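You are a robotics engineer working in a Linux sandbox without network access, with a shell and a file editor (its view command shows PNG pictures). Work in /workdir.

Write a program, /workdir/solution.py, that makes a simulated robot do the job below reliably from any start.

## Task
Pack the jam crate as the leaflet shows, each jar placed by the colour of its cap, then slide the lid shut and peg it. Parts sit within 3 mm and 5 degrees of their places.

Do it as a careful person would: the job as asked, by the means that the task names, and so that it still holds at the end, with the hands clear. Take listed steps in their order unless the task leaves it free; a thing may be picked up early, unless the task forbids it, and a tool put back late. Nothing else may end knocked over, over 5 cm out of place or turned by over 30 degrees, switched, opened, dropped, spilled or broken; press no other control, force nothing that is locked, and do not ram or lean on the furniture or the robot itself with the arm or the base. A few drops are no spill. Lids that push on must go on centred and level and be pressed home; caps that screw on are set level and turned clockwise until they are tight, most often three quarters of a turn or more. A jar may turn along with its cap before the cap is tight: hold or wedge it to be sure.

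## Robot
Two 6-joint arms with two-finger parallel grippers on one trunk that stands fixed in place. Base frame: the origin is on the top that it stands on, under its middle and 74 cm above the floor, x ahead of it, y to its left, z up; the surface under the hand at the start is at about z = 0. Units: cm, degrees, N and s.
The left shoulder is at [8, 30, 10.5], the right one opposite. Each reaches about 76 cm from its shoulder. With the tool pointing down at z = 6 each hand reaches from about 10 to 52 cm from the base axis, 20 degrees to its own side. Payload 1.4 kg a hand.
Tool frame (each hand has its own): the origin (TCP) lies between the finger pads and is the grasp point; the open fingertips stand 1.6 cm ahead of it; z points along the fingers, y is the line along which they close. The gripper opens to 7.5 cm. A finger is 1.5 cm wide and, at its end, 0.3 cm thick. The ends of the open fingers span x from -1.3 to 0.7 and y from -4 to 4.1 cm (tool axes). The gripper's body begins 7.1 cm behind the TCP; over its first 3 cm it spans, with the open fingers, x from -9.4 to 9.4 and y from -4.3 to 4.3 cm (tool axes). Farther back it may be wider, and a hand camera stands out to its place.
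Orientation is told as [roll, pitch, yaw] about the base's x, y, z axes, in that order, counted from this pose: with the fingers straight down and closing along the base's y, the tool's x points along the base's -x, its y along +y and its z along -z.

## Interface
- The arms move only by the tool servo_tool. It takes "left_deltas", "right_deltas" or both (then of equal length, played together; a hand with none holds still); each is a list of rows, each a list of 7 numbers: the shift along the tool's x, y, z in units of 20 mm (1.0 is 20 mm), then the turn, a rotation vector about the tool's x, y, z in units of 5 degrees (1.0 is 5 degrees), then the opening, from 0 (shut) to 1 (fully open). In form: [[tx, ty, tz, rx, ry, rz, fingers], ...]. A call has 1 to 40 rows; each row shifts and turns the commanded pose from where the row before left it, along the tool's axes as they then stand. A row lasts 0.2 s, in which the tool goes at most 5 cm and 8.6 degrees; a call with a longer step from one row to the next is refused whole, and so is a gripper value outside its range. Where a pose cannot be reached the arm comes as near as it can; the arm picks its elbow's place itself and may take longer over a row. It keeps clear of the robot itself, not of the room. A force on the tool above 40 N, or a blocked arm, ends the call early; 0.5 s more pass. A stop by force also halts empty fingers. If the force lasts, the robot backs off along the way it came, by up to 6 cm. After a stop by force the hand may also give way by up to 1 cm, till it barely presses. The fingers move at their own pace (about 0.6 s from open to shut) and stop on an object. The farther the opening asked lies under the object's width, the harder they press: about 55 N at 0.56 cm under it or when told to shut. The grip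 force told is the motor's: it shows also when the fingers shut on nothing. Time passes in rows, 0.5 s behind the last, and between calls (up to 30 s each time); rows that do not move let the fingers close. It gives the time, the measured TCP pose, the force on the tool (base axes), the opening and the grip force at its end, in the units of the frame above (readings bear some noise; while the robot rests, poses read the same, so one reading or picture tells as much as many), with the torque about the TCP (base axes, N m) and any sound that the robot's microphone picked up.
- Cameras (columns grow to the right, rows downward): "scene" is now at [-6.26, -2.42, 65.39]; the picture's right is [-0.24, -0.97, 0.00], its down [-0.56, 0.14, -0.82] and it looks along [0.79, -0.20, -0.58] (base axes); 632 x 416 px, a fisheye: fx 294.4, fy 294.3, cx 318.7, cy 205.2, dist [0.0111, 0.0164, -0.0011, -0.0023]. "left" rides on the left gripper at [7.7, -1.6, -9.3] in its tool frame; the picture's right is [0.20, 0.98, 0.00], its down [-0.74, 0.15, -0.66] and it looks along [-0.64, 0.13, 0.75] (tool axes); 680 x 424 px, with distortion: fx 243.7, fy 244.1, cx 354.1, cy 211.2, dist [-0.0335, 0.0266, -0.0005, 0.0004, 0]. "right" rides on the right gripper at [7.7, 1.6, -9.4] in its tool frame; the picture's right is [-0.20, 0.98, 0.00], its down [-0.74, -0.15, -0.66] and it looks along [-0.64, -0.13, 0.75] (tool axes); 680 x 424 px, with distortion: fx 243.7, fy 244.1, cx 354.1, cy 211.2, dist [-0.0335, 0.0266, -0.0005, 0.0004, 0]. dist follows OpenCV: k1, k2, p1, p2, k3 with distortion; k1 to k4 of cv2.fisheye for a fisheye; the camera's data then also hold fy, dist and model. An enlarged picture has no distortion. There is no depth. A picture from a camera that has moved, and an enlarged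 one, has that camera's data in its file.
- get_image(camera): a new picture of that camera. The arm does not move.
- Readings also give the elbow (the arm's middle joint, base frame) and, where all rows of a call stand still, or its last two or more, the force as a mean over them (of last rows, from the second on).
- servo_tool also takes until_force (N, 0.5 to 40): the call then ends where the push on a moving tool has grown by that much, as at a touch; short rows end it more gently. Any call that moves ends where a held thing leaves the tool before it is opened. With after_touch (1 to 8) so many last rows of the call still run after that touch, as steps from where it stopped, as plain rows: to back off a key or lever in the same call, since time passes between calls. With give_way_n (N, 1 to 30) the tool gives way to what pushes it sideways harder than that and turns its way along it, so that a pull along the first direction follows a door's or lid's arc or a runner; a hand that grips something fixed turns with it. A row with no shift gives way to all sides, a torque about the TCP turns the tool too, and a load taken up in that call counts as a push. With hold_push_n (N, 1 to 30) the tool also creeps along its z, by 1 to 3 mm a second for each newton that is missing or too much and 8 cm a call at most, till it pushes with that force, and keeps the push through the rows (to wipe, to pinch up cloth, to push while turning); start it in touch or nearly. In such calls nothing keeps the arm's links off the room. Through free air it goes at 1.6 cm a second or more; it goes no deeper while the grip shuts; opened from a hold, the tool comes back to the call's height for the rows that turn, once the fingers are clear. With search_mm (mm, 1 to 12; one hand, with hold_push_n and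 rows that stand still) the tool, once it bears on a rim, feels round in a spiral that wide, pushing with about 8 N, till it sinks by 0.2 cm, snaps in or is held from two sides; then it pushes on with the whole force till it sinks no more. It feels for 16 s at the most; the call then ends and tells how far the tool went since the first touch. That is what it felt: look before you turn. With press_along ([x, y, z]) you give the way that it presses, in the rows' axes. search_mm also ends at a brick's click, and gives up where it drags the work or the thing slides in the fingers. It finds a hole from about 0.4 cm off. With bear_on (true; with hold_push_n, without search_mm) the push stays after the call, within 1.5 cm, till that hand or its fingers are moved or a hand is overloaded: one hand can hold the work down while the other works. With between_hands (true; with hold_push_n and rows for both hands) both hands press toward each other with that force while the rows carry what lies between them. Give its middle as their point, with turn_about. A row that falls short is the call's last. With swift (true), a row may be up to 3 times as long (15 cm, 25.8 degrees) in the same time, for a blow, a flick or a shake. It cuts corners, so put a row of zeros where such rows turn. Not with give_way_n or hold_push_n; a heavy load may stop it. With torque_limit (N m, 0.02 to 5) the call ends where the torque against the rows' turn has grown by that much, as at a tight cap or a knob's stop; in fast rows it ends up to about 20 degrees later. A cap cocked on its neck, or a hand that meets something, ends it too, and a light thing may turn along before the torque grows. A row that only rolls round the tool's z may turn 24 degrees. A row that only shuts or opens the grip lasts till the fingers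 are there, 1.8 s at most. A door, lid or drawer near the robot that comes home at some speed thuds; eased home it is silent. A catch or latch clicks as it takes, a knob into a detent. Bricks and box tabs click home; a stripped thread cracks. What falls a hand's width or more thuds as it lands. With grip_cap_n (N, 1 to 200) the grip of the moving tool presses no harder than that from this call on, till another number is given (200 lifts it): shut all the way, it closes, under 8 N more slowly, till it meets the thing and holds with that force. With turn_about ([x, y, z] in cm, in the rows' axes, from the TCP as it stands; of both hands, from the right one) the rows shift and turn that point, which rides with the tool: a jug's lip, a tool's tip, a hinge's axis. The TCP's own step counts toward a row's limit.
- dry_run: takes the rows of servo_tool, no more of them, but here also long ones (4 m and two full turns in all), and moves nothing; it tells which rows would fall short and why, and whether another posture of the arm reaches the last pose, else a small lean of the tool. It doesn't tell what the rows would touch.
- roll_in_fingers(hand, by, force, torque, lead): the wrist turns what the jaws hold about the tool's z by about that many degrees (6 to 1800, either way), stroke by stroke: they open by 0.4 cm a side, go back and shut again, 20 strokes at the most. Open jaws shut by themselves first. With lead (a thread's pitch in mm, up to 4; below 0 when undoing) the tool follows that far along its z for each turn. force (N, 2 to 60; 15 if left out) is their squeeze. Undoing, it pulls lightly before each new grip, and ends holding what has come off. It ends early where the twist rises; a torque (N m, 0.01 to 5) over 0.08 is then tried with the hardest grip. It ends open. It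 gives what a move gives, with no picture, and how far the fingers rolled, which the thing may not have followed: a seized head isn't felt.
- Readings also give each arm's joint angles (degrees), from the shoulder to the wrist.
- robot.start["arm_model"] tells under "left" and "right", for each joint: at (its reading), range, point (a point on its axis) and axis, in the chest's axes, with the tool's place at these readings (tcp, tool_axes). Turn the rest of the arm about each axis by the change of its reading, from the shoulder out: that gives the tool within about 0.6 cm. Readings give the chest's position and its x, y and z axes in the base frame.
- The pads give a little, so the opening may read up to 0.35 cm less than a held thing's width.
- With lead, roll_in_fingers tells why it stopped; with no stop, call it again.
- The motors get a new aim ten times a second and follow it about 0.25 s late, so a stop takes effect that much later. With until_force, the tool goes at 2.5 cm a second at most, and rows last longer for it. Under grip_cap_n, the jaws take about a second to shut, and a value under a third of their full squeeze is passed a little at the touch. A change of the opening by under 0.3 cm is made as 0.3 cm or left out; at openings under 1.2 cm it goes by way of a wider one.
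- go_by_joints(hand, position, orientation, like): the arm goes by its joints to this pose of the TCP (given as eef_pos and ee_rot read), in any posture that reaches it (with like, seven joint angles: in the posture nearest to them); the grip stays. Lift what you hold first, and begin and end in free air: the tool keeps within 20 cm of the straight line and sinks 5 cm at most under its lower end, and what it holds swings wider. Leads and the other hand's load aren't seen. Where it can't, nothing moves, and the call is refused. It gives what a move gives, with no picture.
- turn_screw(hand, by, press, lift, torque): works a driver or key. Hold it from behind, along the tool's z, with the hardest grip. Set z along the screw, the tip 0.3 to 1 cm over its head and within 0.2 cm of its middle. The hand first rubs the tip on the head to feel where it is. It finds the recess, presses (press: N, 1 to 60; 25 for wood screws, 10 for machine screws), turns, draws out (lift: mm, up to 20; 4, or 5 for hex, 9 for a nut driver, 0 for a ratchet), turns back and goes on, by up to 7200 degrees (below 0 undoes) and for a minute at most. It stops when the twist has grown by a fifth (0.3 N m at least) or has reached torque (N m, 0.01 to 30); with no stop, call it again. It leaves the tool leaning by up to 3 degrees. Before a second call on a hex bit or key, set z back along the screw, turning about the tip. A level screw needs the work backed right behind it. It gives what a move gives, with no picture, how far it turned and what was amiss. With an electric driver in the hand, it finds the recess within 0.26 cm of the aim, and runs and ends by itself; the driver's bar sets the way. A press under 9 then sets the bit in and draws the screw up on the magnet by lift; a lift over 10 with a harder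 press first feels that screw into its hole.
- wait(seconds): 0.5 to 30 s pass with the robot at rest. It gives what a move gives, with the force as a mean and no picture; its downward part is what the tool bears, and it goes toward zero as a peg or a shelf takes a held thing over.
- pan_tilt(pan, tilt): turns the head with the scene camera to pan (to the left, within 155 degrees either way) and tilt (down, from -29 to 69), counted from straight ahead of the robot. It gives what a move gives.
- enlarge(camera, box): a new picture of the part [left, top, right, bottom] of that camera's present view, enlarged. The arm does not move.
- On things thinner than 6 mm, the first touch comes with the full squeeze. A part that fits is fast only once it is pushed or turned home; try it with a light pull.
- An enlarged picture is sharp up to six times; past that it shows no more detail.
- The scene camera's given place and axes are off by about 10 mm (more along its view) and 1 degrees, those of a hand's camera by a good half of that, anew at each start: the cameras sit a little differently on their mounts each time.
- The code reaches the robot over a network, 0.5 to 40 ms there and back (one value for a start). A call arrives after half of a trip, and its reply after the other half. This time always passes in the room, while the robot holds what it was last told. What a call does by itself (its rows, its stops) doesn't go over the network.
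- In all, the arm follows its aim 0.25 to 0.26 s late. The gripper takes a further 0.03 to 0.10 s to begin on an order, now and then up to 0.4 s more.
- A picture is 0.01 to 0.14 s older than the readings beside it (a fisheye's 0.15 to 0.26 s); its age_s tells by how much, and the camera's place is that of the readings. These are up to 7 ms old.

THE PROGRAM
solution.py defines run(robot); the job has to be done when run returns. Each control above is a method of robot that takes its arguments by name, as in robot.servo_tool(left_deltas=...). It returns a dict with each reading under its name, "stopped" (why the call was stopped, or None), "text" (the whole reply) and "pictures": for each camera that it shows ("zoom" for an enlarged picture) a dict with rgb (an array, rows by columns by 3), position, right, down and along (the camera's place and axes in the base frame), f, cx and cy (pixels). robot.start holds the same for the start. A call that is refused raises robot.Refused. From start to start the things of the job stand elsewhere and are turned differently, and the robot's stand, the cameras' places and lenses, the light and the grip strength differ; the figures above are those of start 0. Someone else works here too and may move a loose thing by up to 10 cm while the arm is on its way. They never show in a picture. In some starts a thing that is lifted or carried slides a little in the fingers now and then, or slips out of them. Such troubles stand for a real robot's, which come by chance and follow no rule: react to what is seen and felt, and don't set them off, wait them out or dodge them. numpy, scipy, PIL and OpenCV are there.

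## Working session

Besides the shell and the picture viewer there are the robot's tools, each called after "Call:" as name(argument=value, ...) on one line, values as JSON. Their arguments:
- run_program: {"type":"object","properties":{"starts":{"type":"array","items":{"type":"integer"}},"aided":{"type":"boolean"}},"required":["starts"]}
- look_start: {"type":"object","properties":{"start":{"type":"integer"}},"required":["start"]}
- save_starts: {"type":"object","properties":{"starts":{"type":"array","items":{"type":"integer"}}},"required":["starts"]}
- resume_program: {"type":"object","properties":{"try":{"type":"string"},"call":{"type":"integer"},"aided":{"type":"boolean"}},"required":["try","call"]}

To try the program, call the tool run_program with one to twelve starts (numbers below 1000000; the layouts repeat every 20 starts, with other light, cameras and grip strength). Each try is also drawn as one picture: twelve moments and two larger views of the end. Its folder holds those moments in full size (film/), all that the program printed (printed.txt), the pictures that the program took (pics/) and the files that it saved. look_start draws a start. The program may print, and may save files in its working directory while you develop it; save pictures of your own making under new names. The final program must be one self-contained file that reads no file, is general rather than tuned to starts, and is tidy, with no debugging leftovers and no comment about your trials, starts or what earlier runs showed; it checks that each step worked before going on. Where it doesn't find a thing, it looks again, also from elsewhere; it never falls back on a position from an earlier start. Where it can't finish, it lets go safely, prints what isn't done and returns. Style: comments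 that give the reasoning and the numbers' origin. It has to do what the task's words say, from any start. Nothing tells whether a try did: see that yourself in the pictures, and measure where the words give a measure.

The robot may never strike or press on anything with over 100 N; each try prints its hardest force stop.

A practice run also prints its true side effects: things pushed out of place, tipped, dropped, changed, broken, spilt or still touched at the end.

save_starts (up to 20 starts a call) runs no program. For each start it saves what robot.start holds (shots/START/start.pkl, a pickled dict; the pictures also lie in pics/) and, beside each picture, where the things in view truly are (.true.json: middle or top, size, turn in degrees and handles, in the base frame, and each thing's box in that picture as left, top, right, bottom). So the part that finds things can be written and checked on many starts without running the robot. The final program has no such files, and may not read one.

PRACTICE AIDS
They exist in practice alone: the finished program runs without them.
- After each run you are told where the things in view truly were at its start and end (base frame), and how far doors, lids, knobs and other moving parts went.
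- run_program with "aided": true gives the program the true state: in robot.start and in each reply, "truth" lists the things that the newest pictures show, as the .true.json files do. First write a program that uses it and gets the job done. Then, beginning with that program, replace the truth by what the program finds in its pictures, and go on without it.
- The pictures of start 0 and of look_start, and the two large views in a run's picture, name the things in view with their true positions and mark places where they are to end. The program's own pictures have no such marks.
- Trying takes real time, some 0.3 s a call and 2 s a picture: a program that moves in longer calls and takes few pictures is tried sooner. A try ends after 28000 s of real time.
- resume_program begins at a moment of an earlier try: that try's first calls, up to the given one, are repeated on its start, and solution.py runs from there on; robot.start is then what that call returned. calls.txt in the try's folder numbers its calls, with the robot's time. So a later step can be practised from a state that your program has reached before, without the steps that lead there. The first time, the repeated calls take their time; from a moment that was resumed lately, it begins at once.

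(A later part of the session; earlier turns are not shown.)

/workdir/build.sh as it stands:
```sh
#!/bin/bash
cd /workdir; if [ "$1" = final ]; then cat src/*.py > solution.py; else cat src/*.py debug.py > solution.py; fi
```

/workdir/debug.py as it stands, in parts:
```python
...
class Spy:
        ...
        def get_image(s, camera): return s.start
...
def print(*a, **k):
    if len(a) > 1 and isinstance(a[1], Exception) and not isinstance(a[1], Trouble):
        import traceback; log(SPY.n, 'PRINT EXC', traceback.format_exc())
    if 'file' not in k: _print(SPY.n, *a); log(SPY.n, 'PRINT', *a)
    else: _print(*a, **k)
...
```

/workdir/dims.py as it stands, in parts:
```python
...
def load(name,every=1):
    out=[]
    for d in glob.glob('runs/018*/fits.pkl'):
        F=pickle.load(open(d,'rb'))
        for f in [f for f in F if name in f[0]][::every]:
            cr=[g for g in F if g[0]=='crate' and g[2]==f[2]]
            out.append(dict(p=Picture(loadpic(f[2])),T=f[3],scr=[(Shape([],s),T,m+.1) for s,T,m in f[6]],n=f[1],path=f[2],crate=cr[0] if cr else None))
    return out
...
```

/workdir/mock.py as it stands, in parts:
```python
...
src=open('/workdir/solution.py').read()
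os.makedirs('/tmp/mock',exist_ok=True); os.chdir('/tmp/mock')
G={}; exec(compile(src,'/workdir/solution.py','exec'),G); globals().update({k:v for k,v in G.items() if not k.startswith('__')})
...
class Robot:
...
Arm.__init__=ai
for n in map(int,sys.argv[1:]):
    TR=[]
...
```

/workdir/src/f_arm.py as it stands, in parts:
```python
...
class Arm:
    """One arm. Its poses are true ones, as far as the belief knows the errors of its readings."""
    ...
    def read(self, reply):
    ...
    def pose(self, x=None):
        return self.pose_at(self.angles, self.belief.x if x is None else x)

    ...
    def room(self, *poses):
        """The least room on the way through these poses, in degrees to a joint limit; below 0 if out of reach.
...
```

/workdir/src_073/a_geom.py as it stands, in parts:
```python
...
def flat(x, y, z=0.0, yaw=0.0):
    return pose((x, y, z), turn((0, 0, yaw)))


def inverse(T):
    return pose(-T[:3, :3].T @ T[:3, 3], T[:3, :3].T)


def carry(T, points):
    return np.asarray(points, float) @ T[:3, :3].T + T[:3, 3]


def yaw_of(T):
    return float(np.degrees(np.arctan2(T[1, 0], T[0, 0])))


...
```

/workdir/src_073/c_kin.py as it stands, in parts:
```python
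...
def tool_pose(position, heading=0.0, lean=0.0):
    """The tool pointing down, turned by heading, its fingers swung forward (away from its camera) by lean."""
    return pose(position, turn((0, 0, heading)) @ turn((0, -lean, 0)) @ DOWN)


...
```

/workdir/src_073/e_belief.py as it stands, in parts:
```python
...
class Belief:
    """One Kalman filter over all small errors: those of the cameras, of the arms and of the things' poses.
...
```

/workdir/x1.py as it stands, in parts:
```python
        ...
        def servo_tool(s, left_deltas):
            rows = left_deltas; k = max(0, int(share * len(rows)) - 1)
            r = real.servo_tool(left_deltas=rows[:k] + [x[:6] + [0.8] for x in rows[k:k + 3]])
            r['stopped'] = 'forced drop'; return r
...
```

View /workdir/runs/074_start134/film.png

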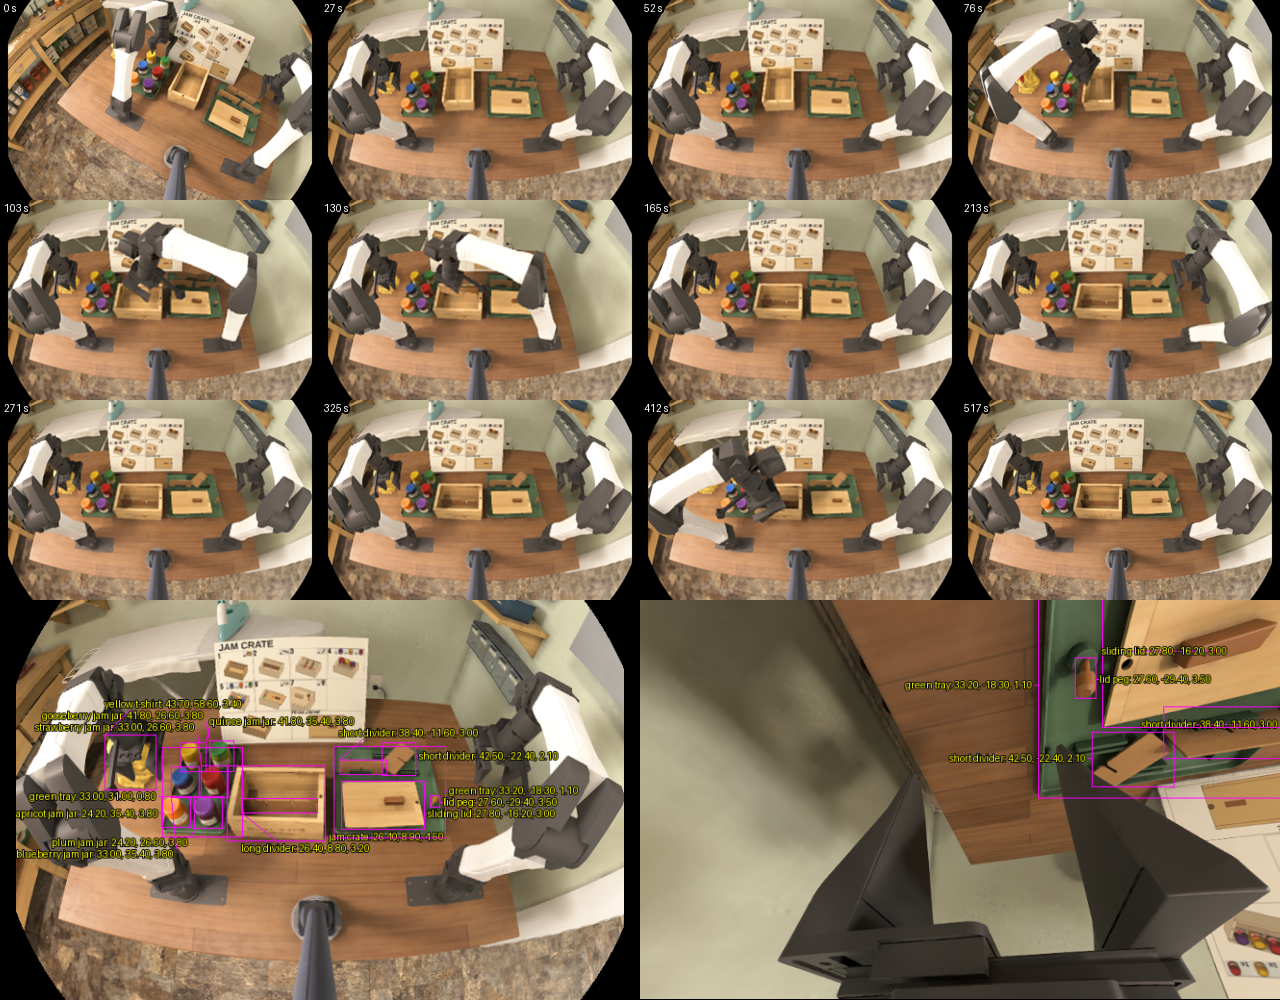

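```bash
cd /workdir && cat pm.py; python3 - <<'EOF'
import pickle
R=pickle.load(open('runs/074_start134/replies.pkl','rb'))
for n in (95,97,99,100,101):
    name,r=R[n-1]
    print(n,name,{k:v for k,v in r.items() if k.startswith('right') or k=='time'})
print(R[98][1]['text'])
EOF
python3 pm.py 074_start134 424 2 96 98 106 109; ls runs/074_start134/film | head -20
```

```text
"""pm.py RUNDIR H cols call.. : montage of the program's pictures by call number (works for resumed runs)"""
import sys,glob,pickle,cv2,numpy as np,re,os
d='/workdir/runs/'+sys.argv[1]; H=int(sys.argv[2]); cols=int(sys.argv[3])
R=pickle.load(open(d+'/replies.pkl','rb')); P=[p for p in sorted(glob.glob(d+'/pics/*.png')) if '/000_' not in p]
idx=[i+1 for i,(n,_) in enumerate(R) if n in('get_image','enlarge')]
cks=sorted(int(os.path.basename(c)[3:-4]) for c in glob.glob(d+'/ck_*.pkl')); off=cks[0]-1 if R[0][0]=='wait' else 0
M=dict(zip([i+off for i in idx][::-1],P[::-1]))
ims=[]
for n in sys.argv[4:]:
    im=cv2.imread(M[int(n)]); im=cv2.resize(im,(int(im.shape[1]*H/im.shape[0]),H),interpolation=cv2.INTER_AREA); cv2.putText(im,n,(4,16),0,.55,(255,255,255),2); ims.append(im)
W=max(i.shape[1] for i in ims); ims=[np.pad(i,((0,0),(0,W-i.shape[1]),(0,0))) for i in ims]
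while len(ims)%cols: ims.append(ims[0]*0)
cv2.imwrite('/workdir/m.png',np.vstack([np.hstack(ims[k:k+cols]) for k in range(0,len(ims),cols)]))
95 servo_tool {'time': 172.4, 'right_eef_pos': [38.31, -14.22, 8.07], 'right_ee_rot': [-1.3, -19.2, 88.3], 'right_force': [0.8, 0.8, 2.4], 'right_wrist_torque': [-0.09, 0.05, -0.03], 'right_finger_gap': 2.01, 'right_finger_force': 0.0, 'right_joint angles': [24.4, 14.9, 0.0, 96.9, 58.3, 73.4, -62.2], 'right_elbow': [14.0, -26.4, 36.0], "right joints allow a turn about the tool's z of": [190.0, -50.0]}
97 servo_tool {'time': 174.1, 'right_eef_pos': [38.45, -14.25, 5.25], 'right_ee_rot': [-1.5, -19.3, 88.4], 'right_force': [0.0, 0.7, 3.0], 'right_wrist_torque': [-0.08, 0.04, -0.06], 'right_finger_gap': 2.01, 'right_finger_force': 0.0, 'right_joint angles': [24.3, 16.1, 0.0, 101.9, 51.9, 73.4, -62.4], 'right_elbow': [14.51, -26.2, 35.89], "right joints allow a turn about the tool's z of": [190.0, -50.0]}
99 servo_tool {'time': 175.4, 'right_eef_pos': [38.42, -13.94, 5.23], 'right_ee_rot': [-1.4, -20.4, 88.0], 'right_force': [0.2, 0.7, -0.2], 'right_mean force': [0.97, 0.82, 2.03], 'right_wrist_torque': [0.04, 0.07, 0.06], 'right_finger_gap': 0.32, 'right_finger_force': 1.7, 'right_joint angles': [24.3, 16.0, 0.0, 102.2, 51.2, 72.4, -61.8], 'right_elbow': [14.4, -26.2, 35.91], "right joints allow a turn about the tool's z of": [190.0, -50.0]}
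100 servo_tool {'time': 176.2, 'right_eef_pos': [38.37, -13.92, 5.22], 'right_ee_rot': [-1.3, -20.3, 87.8], 'right_force': [-0.2, -0.6, -0.4], 'right_mean force': [-1.76, -0.71, -0.17], 'right_wrist_torque': [0.06, -0.04, 0.04], 'right_finger_gap': 1.12, 'right_finger_force': 0.0, 'right_joint angles': [24.4, 16.0, 0.0, 102.2, 51.3, 72.5, -61.6], 'right_elbow': [14.4, -26.2, 35.91], "right joints allow a turn about the tool's z of": [190.0, -50.0]}
101 servo_tool {'time': 177.5, 'right_eef_pos': [38.23, -13.96, 7.77], 'right_ee_rot': [-0.7, -20.1, 87.5], 'right_force': [-0.7, -0.5, -2.6], 'right_wrist_torque': [0.01, -0.05, -0.02], 'right_finger_gap': 1.12, 'right_finger_force': 0.1, 'right_joint angles': [24.4, 15.1, 0.0, 97.3, 57.6, 72.5, -61.4], 'right_elbow': [14.09, -26.29, 36.01], "right joints allow a turn about the tool's z of": [190.0, -50.0]}
time: 175.4
left_eef_pos: [25.56, 39.34, 17.37]
left_ee_rot: [1.9, -11.6, -1.9]
left_force: [0.7, 0.1, 0.0]
left_mean force: [0.38, -0.3, -0.41]
left_wrist_torque: [0.02, 0.03, 0.0]
left_finger_gap: 3.17
left_finger_force: 0.2
left_joint angles: [-23.1, -12.6, 0.0, 103.7, 77.6, 86.9, -24.5]
left_elbow: [2.59, 28.51, 36.31]
right_eef_pos: [38.42, -13.94, 5.23]
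right_ee_rot: [-1.4, -20.4, 88.0]
right_force: [0.2, 0.7, -0.2]
right_mean force: [0.97, 0.82, 2.03]
right_wrist_torque: [0.04, 0.07, 0.06]
right_finger_gap: 0.32
right_finger_force: 1.7
right_joint angles: [24.3, 16.0, 0.0, 102.2, 51.2, 72.4, -61.8]
right_elbow: [14.4, -26.2, 35.91]
right joints allow a turn about the tool's z of: [190.0, -50.0]
chest position: [0.0, -0.01, 10.5]
chest axes: [[1.0, 0.0, 0.0], [0.0, 1.0, 0.0], [0.0, 0.0, 1.0]]
head pan, tilt: [0.0, 57.9]
stops so far: 1, the hardest at 40 N
stopped in row 1 (right hand): the force on the tool passed its limit at 40 N (the readings are from after the stop); the commanded pose is now the measured one
00_0s.png
01_27s.png
02_52s.png
03_76s.png
04_103s.png
05_130s.png
06_165s.png
07_213s.png
08_271s.png
09_325s.png
10_412s.png
11_517s.png
```

View /workdir/m.png

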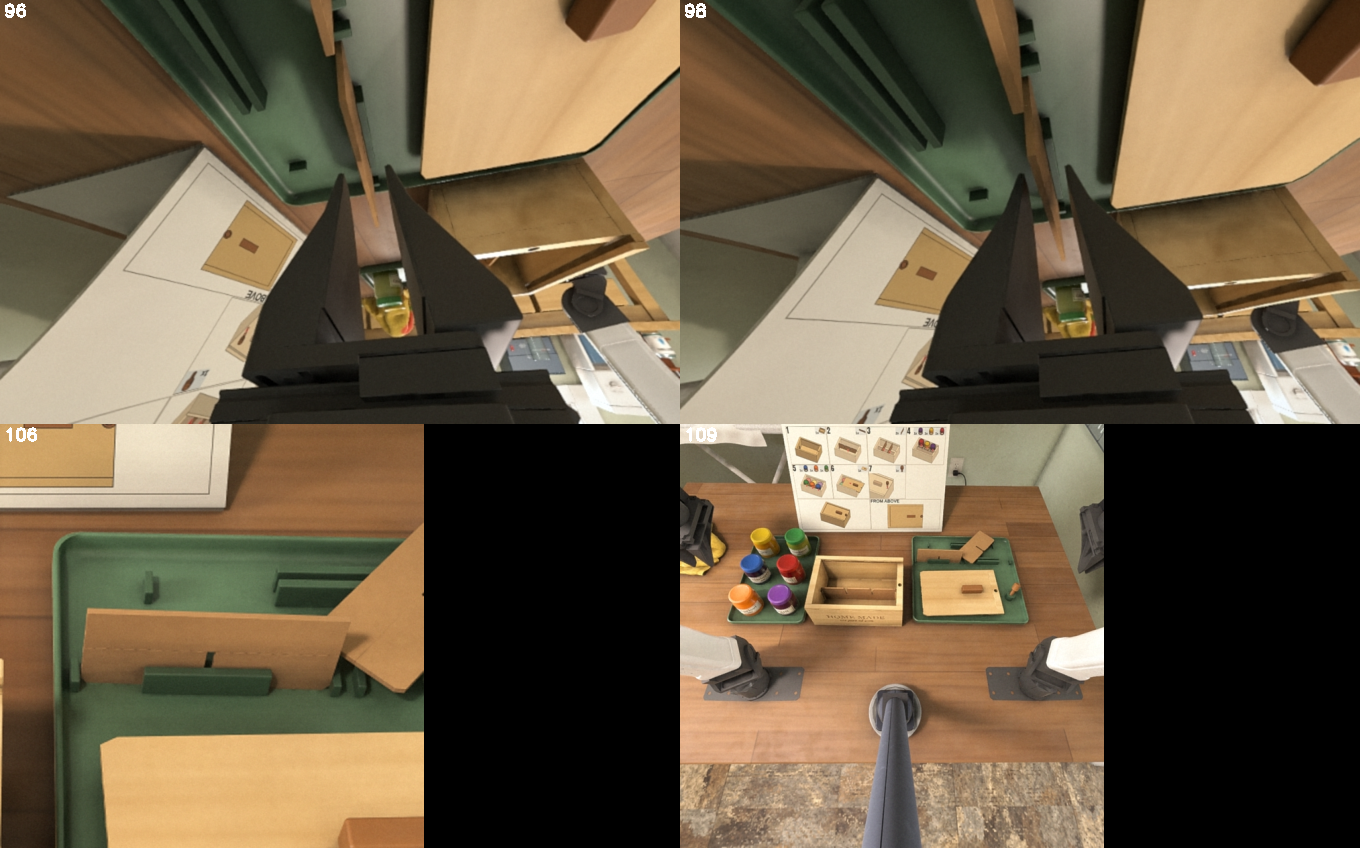

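```bash
cd /workdir && cp solution.py sol074.py && cat > solution.py <<'EOF'
import numpy as np
def show(robot, tag, r):
    print(tag, 'stopped', r['stopped'], r['right_eef_pos'], r['right_ee_rot'], 'gap', r['right_finger_gap'], 'ff', r['right_finger_force'], 'F', r['right_force'], r['time'])
    t = robot.get_image(camera='scene')['truth']
    t = t['things'] if isinstance(t, dict) else t
    print('   ', [(x['name'][:5], x['centre'], x.get('yaw'), x.get('tilt')) for x in t if any(w in x['name'] for w in ('short', 'peg', 'lid')) or ('tray' in x['name'] and x['centre'][1] < 0)])
def run(robot):
    show(robot, 'shut', robot.servo_tool(right_deltas=[[0, 0, 0, 0, 0, 0, 0.0]]))
EOF
```

```text
(no output)
```

Call:
resume_program(try="074_start134", call=98, aided=true)

```text
start 134: the program ran to its end; ended at 175 s after 2 calls; force stops 0; side effects: short divider is still touched; picture: runs/075_start134/film.png
truly, at the start (base frame, cm): jam crate middle [34.4, 9.5, 4.5], turned -178.0 degrees; long divider middle [43.6, -19.0, 3.0], turned -93.0 degrees; short divider middle [38.4, -11.9, 3.0], turned -93.0 degrees; short divider middle [37.7, -25.5, 3.0], turned -93.0 degrees; strawberry jam jar middle [33.0, 26.6, 3.8], turned -125.0 degrees; quince jam jar middle [41.8, 35.4, 3.8], turned -111.0 degrees; plum jam jar middle [24.2, 26.6, 3.8], turned -97.0 degrees; gooseberry jam jar middle [41.8, 26.6, 3.8], turned -83.0 degrees; apricot jam jar middle [24.2, 35.4, 3.8], turned -69.0 degrees; blueberry jam jar middle [33.0, 35.4, 3.8], turned -55.0 degrees; sliding lid middle [27.7, -15.9, 3.0], turned -93.0 degrees; lid peg middle [26.6, -28.9, 2.3], turned -93.0 degrees; green tray middle [33.0, 31.0, 0.8], turned -90.0 degrees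; green tray middle [33.1, -18.4, 1.1], turned -93.0 degrees; jam crate leaflet middle [58.9, 7.6, 13.3], turned -89.0 degrees; yellow t-shirt middle [43.7, 58.6, 3.4], its own corners (two of the hem, then the upper outer ends) [[43.7, 51.7, 0.2], [43.7, 57.4, 0.1], [53.0, 61.5, 0.1], [35.5, 52.7, 0.5]], the middle of its top edge [44.2, 67.7, 0.2], 21% lying open
truly, at the end (base frame, cm): jam crate middle [26.4, 8.9, 4.5], turned -91.0 degrees; long divider middle [26.4, 8.8, 3.2], turned -91.0 degrees; short divider middle [38.3, -11.9, 3.0], turned -93.0 degrees; short divider middle [37.6, -25.5, 3.0], turned -93.0 degrees; strawberry jam jar middle [33.0, 26.6, 3.8], turned -125.0 degrees; quince jam jar middle [41.8, 35.4, 3.8], turned -111.0 degrees; plum jam jar middle [24.2, 26.6, 3.8], turned -97.0 degrees; gooseberry jam jar middle [41.8, 26.6, 3.8], turned -83.0 degrees; apricot jam jar middle [24.2, 35.4, 3.8], turned -69.0 degrees; blueberry jam jar middle [33.0, 35.4, 3.8], turned -55.0 degrees; sliding lid middle [27.6, -15.9, 3.0], turned -93.0 degrees; lid peg middle [26.5, -28.9, 2.3], turned -93.0 degrees; green tray middle [33.0, -18.4, 1.1], turned -93.0 degrees; green tray middle [33.0, 31.0, 0.8], turned -90.0 degrees; jam crate leaflet middle [58.9, 7.6, 13.3], turned -89.0 degrees; yellow t-shirt middle [43.7, 58.6, 3.4], its own corners (two of the hem, then the upper outer ends) [[43.7, 51.7, 0.2], [43.7, 57.4, 0.1], [53.0, 61.5, 0.1], [35.5, 52.7, 0.5]], the middle of its top edge [44.2, 67.7, 0.2], 21% lying open
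shut stopped None [38.43, -14.3, 5.08] [-1.6, -19.3, 88.4] gap 0.21 ff 55.3 F [0.3, 0.4, 0.3] 175.2
    [('short', [38.3, -11.9, 3.0], -93.0, 0), ('short', [37.6, -25.5, 3.0], -93.0, 0), ('slidi', [27.6, -15.9, 3.0], -93.0, 0), ('lid p', [26.5, -28.9, 2.3], -93.0, 0), ('green', [33.0, -18.4, 1.1], -93.0, 0)]
```

```bash
cd /workdir && cat > stress.py <<'EOF'
import numpy as np
def state(robot):
    t = robot.get_image(camera='scene')['truth']
    t = t['things'] if isinstance(t, dict) else t
    return [(x['name'][:5], x['centre'], x.get('yaw'), x.get('tilt')) for x in t if any(w in x['name'] for w in ('short', 'peg')) or ('tray' in x['name'] and x['centre'][1] < 0)]
def run(robot):
    rnd = np.random.default_rng(1); at = np.zeros(6); stops = 0; jumps = []
    for k in range(400):
        new = rnd.standard_normal(6) * [.05, .05, .04, .08, .05, .08]
        a = robot.servo_tool(right_deltas=[[0] * 6 + [2 / 7.5], [*map(float, new - at), 2 / 7.5]]); at = new
        r = robot.servo_tool(right_deltas=[[0] * 6 + [0.0]])
        d = np.array(r['right_eef_pos']) - a['right_eef_pos']; jumps.append(d)
        if r['stopped'] or a['stopped'] or abs(d[1]) > .15:
            print(k, 'stopped', r['stopped'], a['stopped'], d.round(2), r['right_finger_gap'], state(robot)); stops += bool(r['stopped']); at = at * 0
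            if stops > 3: break
    print(k, np.std(jumps, 0).round(3), np.abs(jumps).max(0).round(2), state(robot))
EOF
cp stress.py solution.py
```

```text
(no output)
```

Call:
resume_program(try="074_start134", call=98, aided=true)

```text
start 134: the program ran to its end; ended at 1021 s after 804 calls; force stops 0; side effects: short divider is still touched; picture: runs/076_start134/film.png
truly, at the start (base frame, cm): jam crate middle [34.4, 9.5, 4.5], turned -178.0 degrees; long divider middle [43.6, -19.0, 3.0], turned -93.0 degrees; short divider middle [38.4, -11.9, 3.0], turned -93.0 degrees; short divider middle [37.7, -25.5, 3.0], turned -93.0 degrees; strawberry jam jar middle [33.0, 26.6, 3.8], turned -125.0 degrees; quince jam jar middle [41.8, 35.4, 3.8], turned -111.0 degrees; plum jam jar middle [24.2, 26.6, 3.8], turned -97.0 degrees; gooseberry jam jar middle [41.8, 26.6, 3.8], turned -83.0 degrees; apricot jam jar middle [24.2, 35.4, 3.8], turned -69.0 degrees; blueberry jam jar middle [33.0, 35.4, 3.8], turned -55.0 degrees; sliding lid middle [27.7, -15.9, 3.0], turned -93.0 degrees; lid peg middle [26.6, -28.9, 2.3], turned -93.0 degrees; green tray middle [33.0, 31.0, 0.8], turned -90.0 degrees; green tray middle [33.1, -18.4, 1.1], turned -93.0 degrees; jam crate leaflet middle [58.9, 7.6, 13.3], turned -89.0 degrees; yellow t-shirt middle [43.7, 58.6, 3.4], its own corners (two of the hem, then the upper outer ends) [[43.7, 51.7, 0.2], [43.7, 57.4, 0.1], [53.0, 61.5, 0.1], [35.5, 52.7, 0.5]], the middle of its top edge [44.2, 67.7, 0.2], 21% lying open
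truly, at the end (base frame, cm): jam crate middle [26.4, 8.9, 4.5], turned -91.0 degrees; long divider middle [26.4, 8.8, 3.2], turned -91.0 degrees; short divider middle [38.1, -10.7, 3.0], turned -92.0 degrees; short divider middle [37.6, -24.3, 3.0], turned -92.0 degrees; strawberry jam jar middle [33.0, 26.6, 3.8], turned -125.0 degrees; quince jam jar middle [41.8, 35.4, 3.8], turned -111.0 degrees; plum jam jar middle [24.2, 26.6, 3.8], turned -97.0 degrees; gooseberry jam jar middle [41.8, 26.6, 3.8], turned -83.0 degrees; apricot jam jar middle [24.2, 35.4, 3.8], turned -69.0 degrees; blueberry jam jar middle [33.0, 35.4, 3.8], turned -55.0 degrees; sliding lid middle [27.4, -15.3, 3.0], turned -91.0 degrees; lid peg middle [26.5, -28.0, 2.3], turned -80.0 degrees; green tray middle [32.8, -17.4, 1.1], turned -92.0 degrees; green tray middle [33.0, 31.0, 0.8], turned -90.0 degrees; jam crate leaflet middle [58.9, 7.6, 13.3], turned -89.0 degrees; yellow t-shirt middle [43.7, 58.6, 3.4], its own corners (two of the hem, then the upper outer ends) [[43.7, 51.7, 0.2], [43.7, 57.4, 0.1], [53.0, 61.5, 0.1], [35.5, 52.7, 0.5]], the middle of its top edge [44.2, 67.7, 0.2], 21% lying open
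71 stopped None None [ 0.   -0.15 -0.02] 0.23 [('short', [38.2, -11.8, 3.0], -93.0, 0), ('short', [37.5, -25.4, 3.0], -93.0, 0), ('lid p', [26.4, -28.9, 2.3], -92.0, 0), ('green', [32.9, -18.4, 1.1], -92.0, 0)]
98 stopped None None [0.07 0.16 0.13] 0.23 [('short', [38.2, -11.7, 3.1], -92.0, 0), ('short', [37.6, -25.3, 3.0], -92.0, 0), ('lid p', [26.5, -28.9, 2.3], -92.0, 0), ('green', [32.9, -18.3, 1.1], -92.0, 0)]
207 stopped None None [ 0.   -0.16 -0.09] 0.21 [('short', [38.3, -11.4, 3.0], -92.0, 0), ('short', [37.8, -25.0, 3.0], -92.0, 0), ('lid p', [26.7, -28.6, 2.3], -90.0, 0), ('green', [33.1, -18.0, 1.1], -92.0, 0)]
399 [0.056 0.043 0.046] [0.23 0.16 0.21] [('short', [38.1, -10.7, 3.0], -92.0, 0), ('short', [37.6, -24.3, 3.0], -92.0, 0), ('lid p', [26.5, -28.0, 2.3], -80.0, 0), ('green', [32.8, -17.4, 1.1], -92.0, 0)]
```

```bash
cd /workdir && cat > stress.py <<'EOF'
import numpy as np
def state(robot):
    t = robot.get_image(camera='scene')['truth']
    t = t['things'] if isinstance(t, dict) else t
    return [(x['name'][:5], x['centre'], x.get('yaw'), x.get('tilt')) for x in t if any(w in x['name'] for w in ('short', 'peg')) or ('tray' in x['name'] and x['centre'][1] < 0)]
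def run(robot):
    rnd = np.random.default_rng(2); at = np.zeros(6); stops = 0; last = None
    for k in range(150):
        rows = []
        for _ in range(13):
            new = rnd.standard_normal(6) * [.03, .015, .03, .05, .05, .05]
            rows += [[0] * 6 + [2 / 7.5], [*map(float, new - at), 2 / 7.5], [0] * 6 + [0.0]]; at = new
        r = robot.servo_tool(right_deltas=rows)
        if r['stopped']:
            print(k, r['stopped'][:60], r['right_finger_gap'], state(robot)); stops += 1; at = at * 0
            if stops > 3: break
        elif k % 30 == 0: print(k, state(robot))
    print(k, state(robot))
EOF
cp stress.py solution.py
```

```text
(no output)
```

Call:
resume_program(try="074_start134", call=98, aided=true)

```text
start 134: the program ran to its end; ended at 2238 s after 156 calls; force stops 0; side effects: short divider is still touched; picture: runs/077_start134/film.png
truly, at the start (base frame, cm): jam crate middle [34.4, 9.5, 4.5], turned -178.0 degrees; long divider middle [43.6, -19.0, 3.0], turned -93.0 degrees; short divider middle [38.4, -11.9, 3.0], turned -93.0 degrees; short divider middle [37.7, -25.5, 3.0], turned -93.0 degrees; strawberry jam jar middle [33.0, 26.6, 3.8], turned -125.0 degrees; quince jam jar middle [41.8, 35.4, 3.8], turned -111.0 degrees; plum jam jar middle [24.2, 26.6, 3.8], turned -97.0 degrees; gooseberry jam jar middle [41.8, 26.6, 3.8], turned -83.0 degrees; apricot jam jar middle [24.2, 35.4, 3.8], turned -69.0 degrees; blueberry jam jar middle [33.0, 35.4, 3.8], turned -55.0 degrees; sliding lid middle [27.7, -15.9, 3.0], turned -93.0 degrees; lid peg middle [26.6, -28.9, 2.3], turned -93.0 degrees; green tray middle [33.0, 31.0, 0.8], turned -90.0 degrees; green tray middle [33.1, -18.4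, 1.1], turned -93.0 degrees; jam crate leaflet middle [58.9, 7.6, 13.3], turned -89.0 degrees; yellow t-shirt middle [43.7, 58.6, 3.4], its own corners (two of the hem, then the upper outer ends) [[43.7, 51.7, 0.2], [43.7, 57.4, 0.1], [53.0, 61.5, 0.1], [35.5, 52.7, 0.5]], the middle of its top edge [44.2, 67.7, 0.2], 21% lying open
truly, at the end (base frame, cm): jam crate middle [26.4, 8.9, 4.5], turned -91.0 degrees; long divider middle [26.4, 8.9, 3.2], turned -91.0 degrees; short divider middle [38.0, -9.4, 3.0], turned -93.0 degrees; short divider middle [37.4, -23.0, 3.0], turned -92.0 degrees; strawberry jam jar middle [33.0, 26.6, 3.8], turned -125.0 degrees; quince jam jar middle [41.8, 35.4, 3.8], turned -111.0 degrees; plum jam jar middle [24.2, 26.6, 3.8], turned -97.0 degrees; gooseberry jam jar middle [41.8, 26.6, 3.8], turned -83.0 degrees; apricot jam jar middle [24.2, 35.4, 3.8], turned -69.0 degrees; blueberry jam jar middle [33.0, 35.4, 3.8], turned -55.0 degrees; sliding lid middle [27.8, -14.4, 3.0], turned -93.0 degrees; lid peg middle [26.3, -26.5, 2.3], turned -80.0 degrees; green tray middle [32.7, -16.0, 1.1], turned -92.0 degrees; green tray middle [33.0, 31.0, 0.8], turned -90.0 degrees; yellow t-shirt middle [43.7, 58.6, 3.4], its own corners (two of the hem, then the upper outer ends) [[43.7, 51.7, 0.2], [43.7, 57.4, 0.1], [53.0, 61.5, 0.1], [35.5, 52.7, 0.5]], the middle of its top edge [44.2, 67.7, 0.2], 21% lying open; jam crate leaflet middle [58.9, 7.6, 13.3], turned -89.0 degrees
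0 [('short', [38.3, -11.8, 3.0], -93.0, 0), ('short', [37.6, -25.4, 3.0], -93.0, 0), ('lid p', [26.5, -28.9, 2.3], -93.0, 0), ('green', [33.0, -18.4, 1.1], -93.0, 0)]
30 [('short', [38.3, -11.2, 3.0], -93.0, 0), ('short', [37.6, -24.9, 3.0], -93.0, 0), ('lid p', [26.4, -28.3, 2.3], -91.0, 0), ('green', [33.0, -17.8, 1.1], -93.0, 0)]
60 [('short', [38.4, -10.8, 3.0], -93.0, 0), ('short', [37.9, -24.5, 3.0], -93.0, 4), ('lid p', [26.6, -27.8, 2.3], -84.0, 0), ('green', [33.1, -17.4, 1.1], -93.0, 0)]
90 [('short', [38.3, -10.3, 3.0], -93.0, 0), ('short', [37.6, -24.0, 3.0], -93.0, 0), ('lid p', [26.4, -27.4, 2.3], -81.0, 0), ('green', [32.9, -16.9, 1.1], -93.0, 0)]
120 [('short', [38.2, -9.8, 3.0], -93.0, 0), ('short', [37.5, -23.5, 3.0], -93.0, 0), ('lid p', [26.3, -26.9, 2.3], -81.0, 0), ('green', [32.8, -16.4, 1.1], -93.0, 0)]
149 [('short', [38.0, -9.4, 3.0], -93.0, 1), ('short', [37.4, -23.0, 3.0], -92.0, 0), ('lid p', [26.3, -26.5, 2.3], -80.0, 0), ('green', [32.7, -16.0, 1.1], -92.0, 0)]
```

```bash
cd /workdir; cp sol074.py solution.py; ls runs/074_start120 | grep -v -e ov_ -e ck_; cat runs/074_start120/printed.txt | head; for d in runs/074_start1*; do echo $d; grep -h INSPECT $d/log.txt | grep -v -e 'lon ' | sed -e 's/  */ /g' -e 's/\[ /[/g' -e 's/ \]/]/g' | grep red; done
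```

```text
calls.txt
film
film.png
lags.pkl
log.txt
pics
printed.txt
replies.pkl
solution.py
start.pkl
445 The crate is packed, shut and pegged.
runs/074_start120
373 INSPECT | red [-0.07 0.06] 0.31 | pur [-0.07 -0.2] 0.70 | yel [0.09 -0.09] 0.42 | gre [-0.13 0.08] 0.50 | blu [-0.08 -0.17] 0.64 | ora [-0.08 -0.07] 0.36
runs/074_start121
389 INSPECT | red [-0.14 -0.02] 0.46 | pur [-0.11 0.06] 0.42 | yel [-0.09 -0.] 0.30 | gre [-0.1 0.1] 0.46 | blu [-0.07 0.08] 0.37 | ora [-0.1 -0.11] 0.50
runs/074_start122
405 INSPECT | red [-0.11 0.11] 0.52 | pur [-0.09 -0.13] 0.53 | yel [0.04 0.] 0.13 | gre [-0.06 0.09] 0.37 | blu [-0.1 -0.25] 0.90 | ora [-0. -0.08] 0.28
433 INSPECT | red [-0.12 0.1] 0.51 | pur [-0.09 -0.14] 0.56 | yel [0.04 -0.] 0.12 | gre [-0.07 0.08] 0.36 | blu [-0.04 -0.07] 0.28 | ora [-0. -0.09] 0.31
runs/074_start123
380 INSPECT | red [-0.08 0.] 0.28 | pur [-0.09 0.2] 0.74 | yel [0.01 -0.06] 0.22 | gre [-0.12 -0.05] 0.42 | blu [-0.11 0.15] 0.62 | ora [-0.07 0.04] 0.28
408 INSPECT | red [-0.09 0.] 0.31 | pur [-0.09 0.15] 0.60 | yel [0. -0.06] 0.19 | gre [-0.12 -0.04] 0.42 | blu [-0.11 0.16] 0.66 | ora [-0.07 0.05] 0.29
runs/074_start132
392 INSPECT | red [0.05 0.06] 0.26 | pur [-0.04 0.02] 0.15 | yel [0.02 -0.13] 0.43 | gre [-0.01 0.02] 0.08 | blu [0.03 -0.02] 0.11 | ora [0.08 0.02] 0.27
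runs/074_start133
395 INSPECT | red [-0.1 -0.02] 0.33 | pur [-0.1 0.] 0.32 | yel [-0.12 -0.1] 0.50 | gre [-0.14 0.07] 0.54 | blu [-0.07 0.1] 0.41 | ora [-0.13 -0.06] 0.47
runs/074_start134
runs/074_start135
397 INSPECT | red [-0.06 0.01] 0.22 | pur [0.23 0.12] 0.87 | yel [0.04 -0.06] 0.22 | gre [-0.07 0.16] 0.58 | blu [-0.1 -0.] 0.32 | ora [-0.11 -0.03] 0.36
431 INSPECT | red [-0.07 0.01] 0.23 | pur [-0.09 0.13] 0.53 | yel [0.04 -0.05] 0.22 | gre [-0.08 0.16] 0.60 | blu [-0.1 0.] 0.34 | ora [-0.11 -0.03] 0.39
runs/074_start136
422 INSPECT | red [-0.1 0.03] 0.35 | pur [0. -0.07] 0.23 | yel [0.03 -0.13] 0.43 | gre [-0.25 0.04] 0.85 | blu [-0.11 0.05] 0.40 | ora [-0.06 0.05] 0.26
446 INSPECT | red [-0.11 0.03] 0.37 | pur [-0. -0.07] 0.22 | yel [0.03 -0.13] 0.43 | gre [0. 0.14] 0.45 | blu [-0.11 0.05] 0.39 | ora [-0.07 0.05] 0.29
runs/074_start137
395 INSPECT | red [-0.03 -0.04] 0.17 | pur [-0. 0.01] 0.03 | yel [0.1 0.02] 0.34 | gre [-0.12 0.04] 0.41 | blu [-0.03 0.07] 0.26 | ora [-0.1 -0.04] 0.36
runs/074_start138
388 INSPECT | red [-0.07 0.11] 0.45 | pur [-0.09 -0.09] 0.42 | yel [-0.01 -0.1] 0.33 | gre [-0.06 0.05] 0.25 | blu [-0.09 0.01] 0.32 | ora [-0.02 -0.03] 0.13
runs/074_start139
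370 INSPECT | red [-0.08 0.07] 0.37 | pur [-0.11 -0.07] 0.44 | yel [-0. -0.03] 0.11 | gre [-0.05 0.05] 0.23 | blu [-0.17 0.05] 0.61 | ora [-0.06 0.05] 0.27
```

```bash
cd /workdir && python3 - <<'EOF'
s=open('mock.py').read()
i=s.index("for n in map(int,sys.argv[1:]):")
s=s[:i]+'''def random_layout(seed):
    r=np.random.default_rng(seed); g=np.array([(0,0),(0,5),(0,-5),(5,0),(-5,0),(5,5),(5,-5),(-5,5)][seed%8],float)
    J=flat(*(np.array([33,26])+g+r.uniform(-2,2,2)*[1,.4]),0,-90+r.uniform(-6,6)); P=flat(*(np.array([33.5,-25])+g+r.uniform(-1.5,1.5,2)),0,-90+r.uniform(-7,7))
    for _ in range(999):
        C=flat(*(np.array([33,2])+g+r.uniform(-5.5,5.5,2)),0,r.uniform(-180,180)); pts=carry(C,[(x,y,0) for x in (-10.5,0,10.5) for y in (-7.05,0,7.05)])
        if all((np.abs(carry(inverse(T),pts)[:,:2])>h).any(1).all() for T,h in ((J,(9.3,13.8)),(P,(14.3,13.8)))): break
    th=lambda name,T,size: dict(name=name,centre=T[:3,3].tolist(),yaw=yaw_of(T),size=size)
    TR=[th('crate',C,[21,14.1,9]),th('tray',J,[18,27,1.6]),th('tray',P,[28,27,2.2])]
    for name,(x,y) in dict(strawberry=(4.4,0),quince=(-4.4,8.8),plum=(4.4,-8.8),gooseberry=(4.4,8.8),apricot=(-4.4,-8.8),blueberry=(-4.4,0)).items(): TR.append(th(name,J@flat(x,y),None))
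    return TR,' '.join(f"{t['name']} {np.round(t['centre'][:2],1)} {t['yaw']:.0f}" for t in TR[:3])
for n in map(int,sys.argv[1:]):
    TR=[]; what=''
    if n>=20: TR,what=random_layout(n)
    else:
        for f in ('scene','left','right'): TR+=[t for t in json.load(open(f'/workdir/shots/{n}/pics/000_{f}.true.json'))['things'] if not any(t['centre']==u['centre'] for u in TR)]
    G['JOB'].clear(); r=Robot(n%20); t=time.time(); said=[]; G['print']=lambda *a,**k: None if 'file' in k else said.append(' '.join(map(str,a)))
    try: G['run'](r)
    except Exception: G['_print'](''.join(traceback.format_exc().splitlines(True)[-7:]))
    G['_print'](n,what,'| t',round(r.t),'OK' if said==['The crate is packed, shut and pegged.'] else said[:2]+[said[-1][:40]],flush=True)
'''
s=s.replace("os.makedirs('/tmp/mock',exist_ok=True); os.chdir('/tmp/mock')","D='/tmp/mock'+sys.argv[1]; os.makedirs(D,exist_ok=True); os.chdir(D)")
open('mock.py','w').write(s)
EOF
./build.sh; export OMP_NUM_THREADS=1 OPENBLAS_NUM_THREADS=1; (timeout 560 python3 mock.py $(seq 24 47) > /tmp/m1.txt 2>&1 & timeout 560 python3 mock.py $(seq 48 71) > /tmp/m2.txt 2>&1; wait); cat /tmp/m1.txt /tmp/m2.txt | sed -e 's/  */ /g' -e 's/\[ /[/g' -e 's/ \]/]/g'
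```

```text
24 crate [36.5 4.3] -32 tray [32.3 25.8] -89 tray [33.5 -24.8] -89 | t 397 OK
25 crate [30. 9.9] 150 tray [31.6 30.2] -93 tray [33.1 -21.5] -94 | t 408 OK
26 crate [37.6 -0.5] 156 tray [33. 20.6] -95 tray [34.1 -29.1] -89 | t 410 OK
27 crate [36.4 4.8] -83 tray [38.8 25.7] -95 tray [38. -23.7] -86 | t 395 OK
28 crate [32.1 7.] 12 tray [29.4 26.6] -87 tray [27.1 -26.3] -92 | t 400 OK
29 crate [36.8 5.7] -172 tray [36.2 31.] -90 tray [37.8 -21.1] -97 | t 419 OK
30 crate [42.4 -4.2] -8 tray [36.9 20.9] -95 tray [38.8 -29.2] -85 | t 422 OK
31 crate [23.1 3.4] 172 tray [29.6 30.3] -88 tray [28.4 -19.5] -96 | t 399 OK
32 crate [38.1 3.9] 119 tray [31.6 26.1] -91 tray [33. -24.4] -83 | t 422 OK
33 crate [35.8 7.5] -107 tray [32.8 31.1] -85 tray [32.8 -19.7] -92 | t 396 OK
34 crate [37.2 1.4] 8 tray [31. 21.6] -93 tray [34. -30.] -86 | t 403 OK
35 crate [43.3 0.4] -180 tray [37.4 25.9] -85 tray [39.8 -26.2] -97 | t 421 OK
36 crate [25.6 -1.3] -6 tray [26.7 25.8] -85 tray [28.2 -24.5] -90 | t 335 ['Trouble: the left arm does not reach [17.9 29.6 16.]', 'Trouble: the left arm does not reach [17.2 31.1 16.]', 'Not done: orange jar, lid, peg']
37 crate [33.2 4.9] 2 tray [38.8 31.3] -95 tray [39.1 -20.5] -91 | t 422 OK
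38 crate [41.7 -3.] -22 tray [37.9 20.6] -87 tray [38.9 -28.7] -96 | t 412 OK
39 crate [27.8 7.7] 171 tray [28. 31.1] -94 tray [27.9 -19.8] -86 | t 221 ['Trouble: the left arm does not reach [19.2 27.4 16.]', 'Trouble: the left arm does not reach [18.5 29. 16.]', 'Not done: purple jar, yellow jar, green ']
40 crate [31.6 2.3] 15 tray [33.9 26.3] -85 tray [32.2 -24.4] -84 | t 406 OK
41 crate [33.1 8.1] -58 tray [34.8 31.4] -94 tray [34.5 -19.] -92 | t 397 OK
42 crate [32.5 -4.4] 154 tray [34.1 20.9] -86 tray [34.1 -31.2] -83 | t 418 OK
43 crate [32.5 -0.1] 163 tray [38.6 25.3] -96 tray [39.5 -24.7] -94 | t 420 OK
44 crate [24.7 -0.2] 172 tray [26.5 25.6] -91 tray [29.9 -26.] -85 | t 336 ['Trouble: the left arm does not reach [18.1 30.2 16.]', 'Trouble: the left arm does not reach [17.4 31.8 16.]', 'Not done: orange jar, lid, peg']
45 crate [41.3 8.] -33 tray [38.3 31.] -87 tray [39.4 -20.] -86 | t 405 OK
46 crate [39.4 0.] 4 tray [39.6 20.3] -93 tray [38.9 -28.7] -96 | t 417 OK
47 crate [24.7 10.9] 5 tray [29. 31.4] -90 tray [27.3 -18.6] -93 | t 397 OK
48 crate [34. 2.3] 98 tray [32.6 26.2] -90 tray [34.1 -24.5] -85 | t 422 OK
49 crate [36. 12.5] 3 tray [32.5 31.1] -91 tray [33.9 -19.5] -97 | t 405 OK
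50 crate [28.2 -2.4] -35 tray [34.1 21.5] -89 tray [34.9 -30.8] -88 | t 416 OK
51 crate [41.4 4.6] -28 tray [39.8 25.7] -93 tray [37.7 -24.1] -94 | t 417 OK
52 crate [32.9 6.4] -9 tray [28.5 26.1] -90 tray [27. -24.8] -83 | t 398 OK
53 crate [41.5 9.1] 179 tray [36. 31.4] -92 tray [39.8 -21.2] -88 | t 436 OK
54 crate [42.7 -3.3] 76 tray [36.9 21.] -95 tray [38.7 -31.2] -91 | t 436 OK
55 crate [23. 5.2] -151 tray [29.3 31.6] -93 tray [27.7 -20.] -86 | t 399 OK
56 crate [33.6 0.9] -99 tray [33.9 25.2] -84 tray [34.2 -24.9] -94 | t 398 OK
57 crate [32.2 9.5] -75 tray [33.7 30.9] -86 tray [33. -20.3] -95 | t 400 OK
58 crate [37.7 -2.6] -83 tray [32.2 21.6] -93 tray [32.6 -29.] -95 | t 397 OK
59 crate [42.8 1.2] 74 tray [38.4 26.5] -95 tray [38.1 -25.9] -95 | t 448 OK
60 crate [26. 4.] -173 tray [27.3 25.2] -95 tray [30. -23.9] -89 | t 335 ['Trouble: the left arm does not reach [19.2 30.5 16.]', 'Trouble: the left arm does not reach [18.5 32.1 16.]', 'Not done: orange jar, lid, peg']
61 crate [40. 8.8] 38 tray [37.5 31.4] -88 tray [39.1 -20.2] -83 | t 428 OK
62 crate [35.1 0.6] -172 tray [38.4 21.4] -87 tray [37.9 -29.4] -84 | t 424 OK
63 crate [26.5 4.7] -31 tray [28.2 31.8] -94 tray [28.5 -20.9] -95 | t 219 ['Trouble: the left arm does not reach [19.5 28. 16.]', 'Trouble: the left arm does not reach [18.8 29.6 16.]', 'Not done: purple jar, yellow jar, green ']
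64 crate [38.3 3.4] -126 tray [34.8 26.] -95 tray [33. -23.9] -96 | t 399 OK
65 crate [27.6 5.] -171 tray [31.2 31.] -92 tray [32.7 -18.7] -89 | t 406 OK
66 crate [28.6 -3.7] -14 tray [34.7 21.3] -95 tray [33.9 -30.1] -85 | t 419 OK
67 crate [42.5 -1.] -176 tray [37.7 25.4] -90 tray [37.9 -24.7] -91 | t 420 OK
68 crate [22.5 1.1] 26 tray [27.9 26.6] -88 tray [28.9 -23.6] -87 | t 343 ['Trouble: the left arm does not reach [19.3 30.7 16.]', 'Trouble: the left arm does not reach [18.6 32.3 16.]', 'Not done: orange jar, lid, peg']
69 crate [38.5 6.3] -177 tray [38.3 31.] -86 tray [39.2 -20.1] -86 | t 410 OK
70 crate [35.9 -0.6] -119 tray [37.5 21.4] -92 tray [39.9 -29.3] -91 | t 409 OK
71 crate [26. 8.8] 148 tray [27. 31.] -87 tray [28.9 -20.9] -96 | t 222 ['Trouble: the left arm does not reach [18.8 26.2 16.]', 'Trouble: the left arm does not reach [18.1 27.8 16.]', 'Not done: purple jar, yellow jar, green ']
```

```bash
cd /workdir && export OMP_NUM_THREADS=1 OPENBLAS_NUM_THREADS=1; python3 mock.py 36; grep -n -B22 -A3 -m1 'Trouble' /tmp/mock36/log.txt | sed -e 's/  */ /g' | grep -v ' fit \| cap ' | cut -c1-160; python3 - <<'EOF'
import pickle,numpy as np
s=pickle.load(open('/workdir/shots/0/start.pkl','rb')); m=s['arm_model']['left']
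for k in m: print(k,m[k])
EOF
```

```text
36 crate [25.6 -1.3] -6 tray [26.7 25.8] -85 tray [ 28.2 -24.5] -90 | t 335 ['Trouble: the left arm does not reach [17.9 29.6 16. ]', 'Trouble: the left arm does not reach [17.2 31.1 16. ]', 'Not done: orange jar, lid, peg']
at [0.49, 25.27, 0.01, 76.66, 78.95, 89.46, 0.5]
range [[-148.0, 173.0], [-88.0, 118.0], [0.0, 0.0], [2.0, 175.0], [-88.0, 88.0], [2.0, 178.0], [-118.0, 118.0]]
point [[6.0, 30.0, -4.09], [8.0, 29.98, 0.0], [8.0, 29.98, 0.0], [19.27, 29.88, 23.88], [44.48, 29.67, 24.68], [48.32, 29.64, 17.22], [44.31, 29.64, 13.75]]
axis [[0.0, 0.0, -1.0], [0.0085, 1.0, 0.0], [0.0, 0.0, 0.0], [0.0085, 1.0, 0.0], [0.0085, 1.0, 0.0], [0.9998, -0.0085, -0.0154], [0.0154, 0.0093, 0.9998]]
slides [False, False, False, False, False, False, False]
tcp [39.71, 29.52, 0.72]
tool_axes [[-0.9999, -0.0002, 0.0154], [-0.0004, 1.0, -0.0093], [-0.0154, -0.0093, -0.9998]]
```

```bash
cd /workdir && export OMP_NUM_THREADS=1 OPENBLAS_NUM_THREADS=1; sed -i "s/G\['print'\]=lambda \*a,\*\*k: None if 'file' in k else/G['print']=lambda *a,**k: G['_print'](*a,**k) if 'file' in k else G['log']('PRINT',*a) or/" mock.py; python3 mock.py 36 >/dev/null; grep -v ' fit \| cap \|ok: world' /tmp/mock36/log.txt | grep -B12 -A3 -m1 'Trouble' | sed -e 's/  */ /g' | cut -c1-160
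cat > x_reach.py <<'EOF'
import pickle,numpy as np
exec(''.join(open(f'/workdir/src/{f}.py').read() for f in 'a_geom b_vision c_kin d_shapes e_belief f_arm'.split()))
class R: start=pickle.load(open('/workdir/shots/0/start.pkl','rb'))
a=Arm(R,Belief(),'left'); print(a.chain.foot)
for lean,depth in ((0,1.45),(20,1.25)):
  for r in (10,11,12,13,14):
    out=[]
    for h in range(-160,181,20):
        g=flat(6+r,30,.4,h)@tool_pose((0,0,6.8-depth),0,lean)@pose((-.15,0,-1.6))
        out.append(min(99,int(a.room(g,pose((0,0,3))@g))))
    print(lean,r,out)
EOF
python3 x_reach.py
```

```text
 299 t=289 > line_up blue jar 0.1
 300 go left [19.54 -3.1 8.4 ] miss [ 0. -0. -0.] [0. 0. 0.] F [0. 0. 0.] gap 5.0
 line_up None offset [-0. 0. 0.7 -0. 0. 0. ] height 0.70
 302 t=291 > seat blue jar
 303 go left [19.54 -3.1 7.55] miss [ 0. 0. -0.] [0. 0. 0.] F [0. 0. 0.] gap 5.0
 seat None offset [-0. 0. -0.15 -0. 0. 0. ] height -0.15
 306 t=293 > let_go blue jar
 308 go left [19.54 -3.1 10.05] miss [ 0. 0. -0.] [0. 0. 0.] F [0. 0. 0.] gap 5.35
 309 go left [19.54 -3.1 16. ] miss [ 0. 0. -0.] [0. 0. 0.] F [0. 0. 0.] gap 5.35
 310 t=296 > fit_part orange jar
 310 t=296 > grasp orange jar
310 GRIP orange jar heading -160 clear 4.25
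PRINT Trouble: the left arm does not reach [17.9 29.6 16. ]
 310 t=296 > recover
 310 t=296 > survey
 311 t=302 > seek crate 
[ 6.01 29.99]
0 10 [-90, -90, -30, -30, -29, -29, -28, -44, -63, -44, -28, -29, -29, -30, -30, -90, -90, -90]
0 11 [-90, -90, -20, -20, -19, -19, -18, -37, -53, -37, -18, -19, -19, -20, -20, -90, -90, -90]
0 12 [-90, -90, -10, -10, -9, -9, -8, -29, -43, -29, -8, -9, -9, -10, -10, -90, -90, -90]
0 13 [-90, -90, 0, 0, 0, 0, 1, -21, -33, -21, 1, 0, 0, 0, 0, -90, -90, -90]
0 14 [-90, -90, 7, 9, 10, 10, 11, -12, -23, -12, 11, 10, 10, 9, 7, -90, -90, -90]
20 10 [-90, -90, -90, -90, -30, -32, -33, -39, -64, -39, -33, -32, -30, -90, -90, -90, -90, -90]
20 11 [-90, -90, -90, -90, -20, -22, -23, -40, -74, -40, -23, -22, -20, -90, -90, -90, -90, -90]
20 12 [-90, -90, -90, -9, -10, -12, -13, -38, -75, -38, -13, -12, -10, -9, -90, -90, -90, -90]
20 13 [-90, -90, -90, 0, 0, -2, -3, -35, -65, -35, -3, -2, 0, 0, -90, -90, -90, -90]
20 14 [-90, -90, -90, 3, 8, 7, 6, -29, -55, -29, 6, 7, 8, 3, -90, -90, -90, -90]
```

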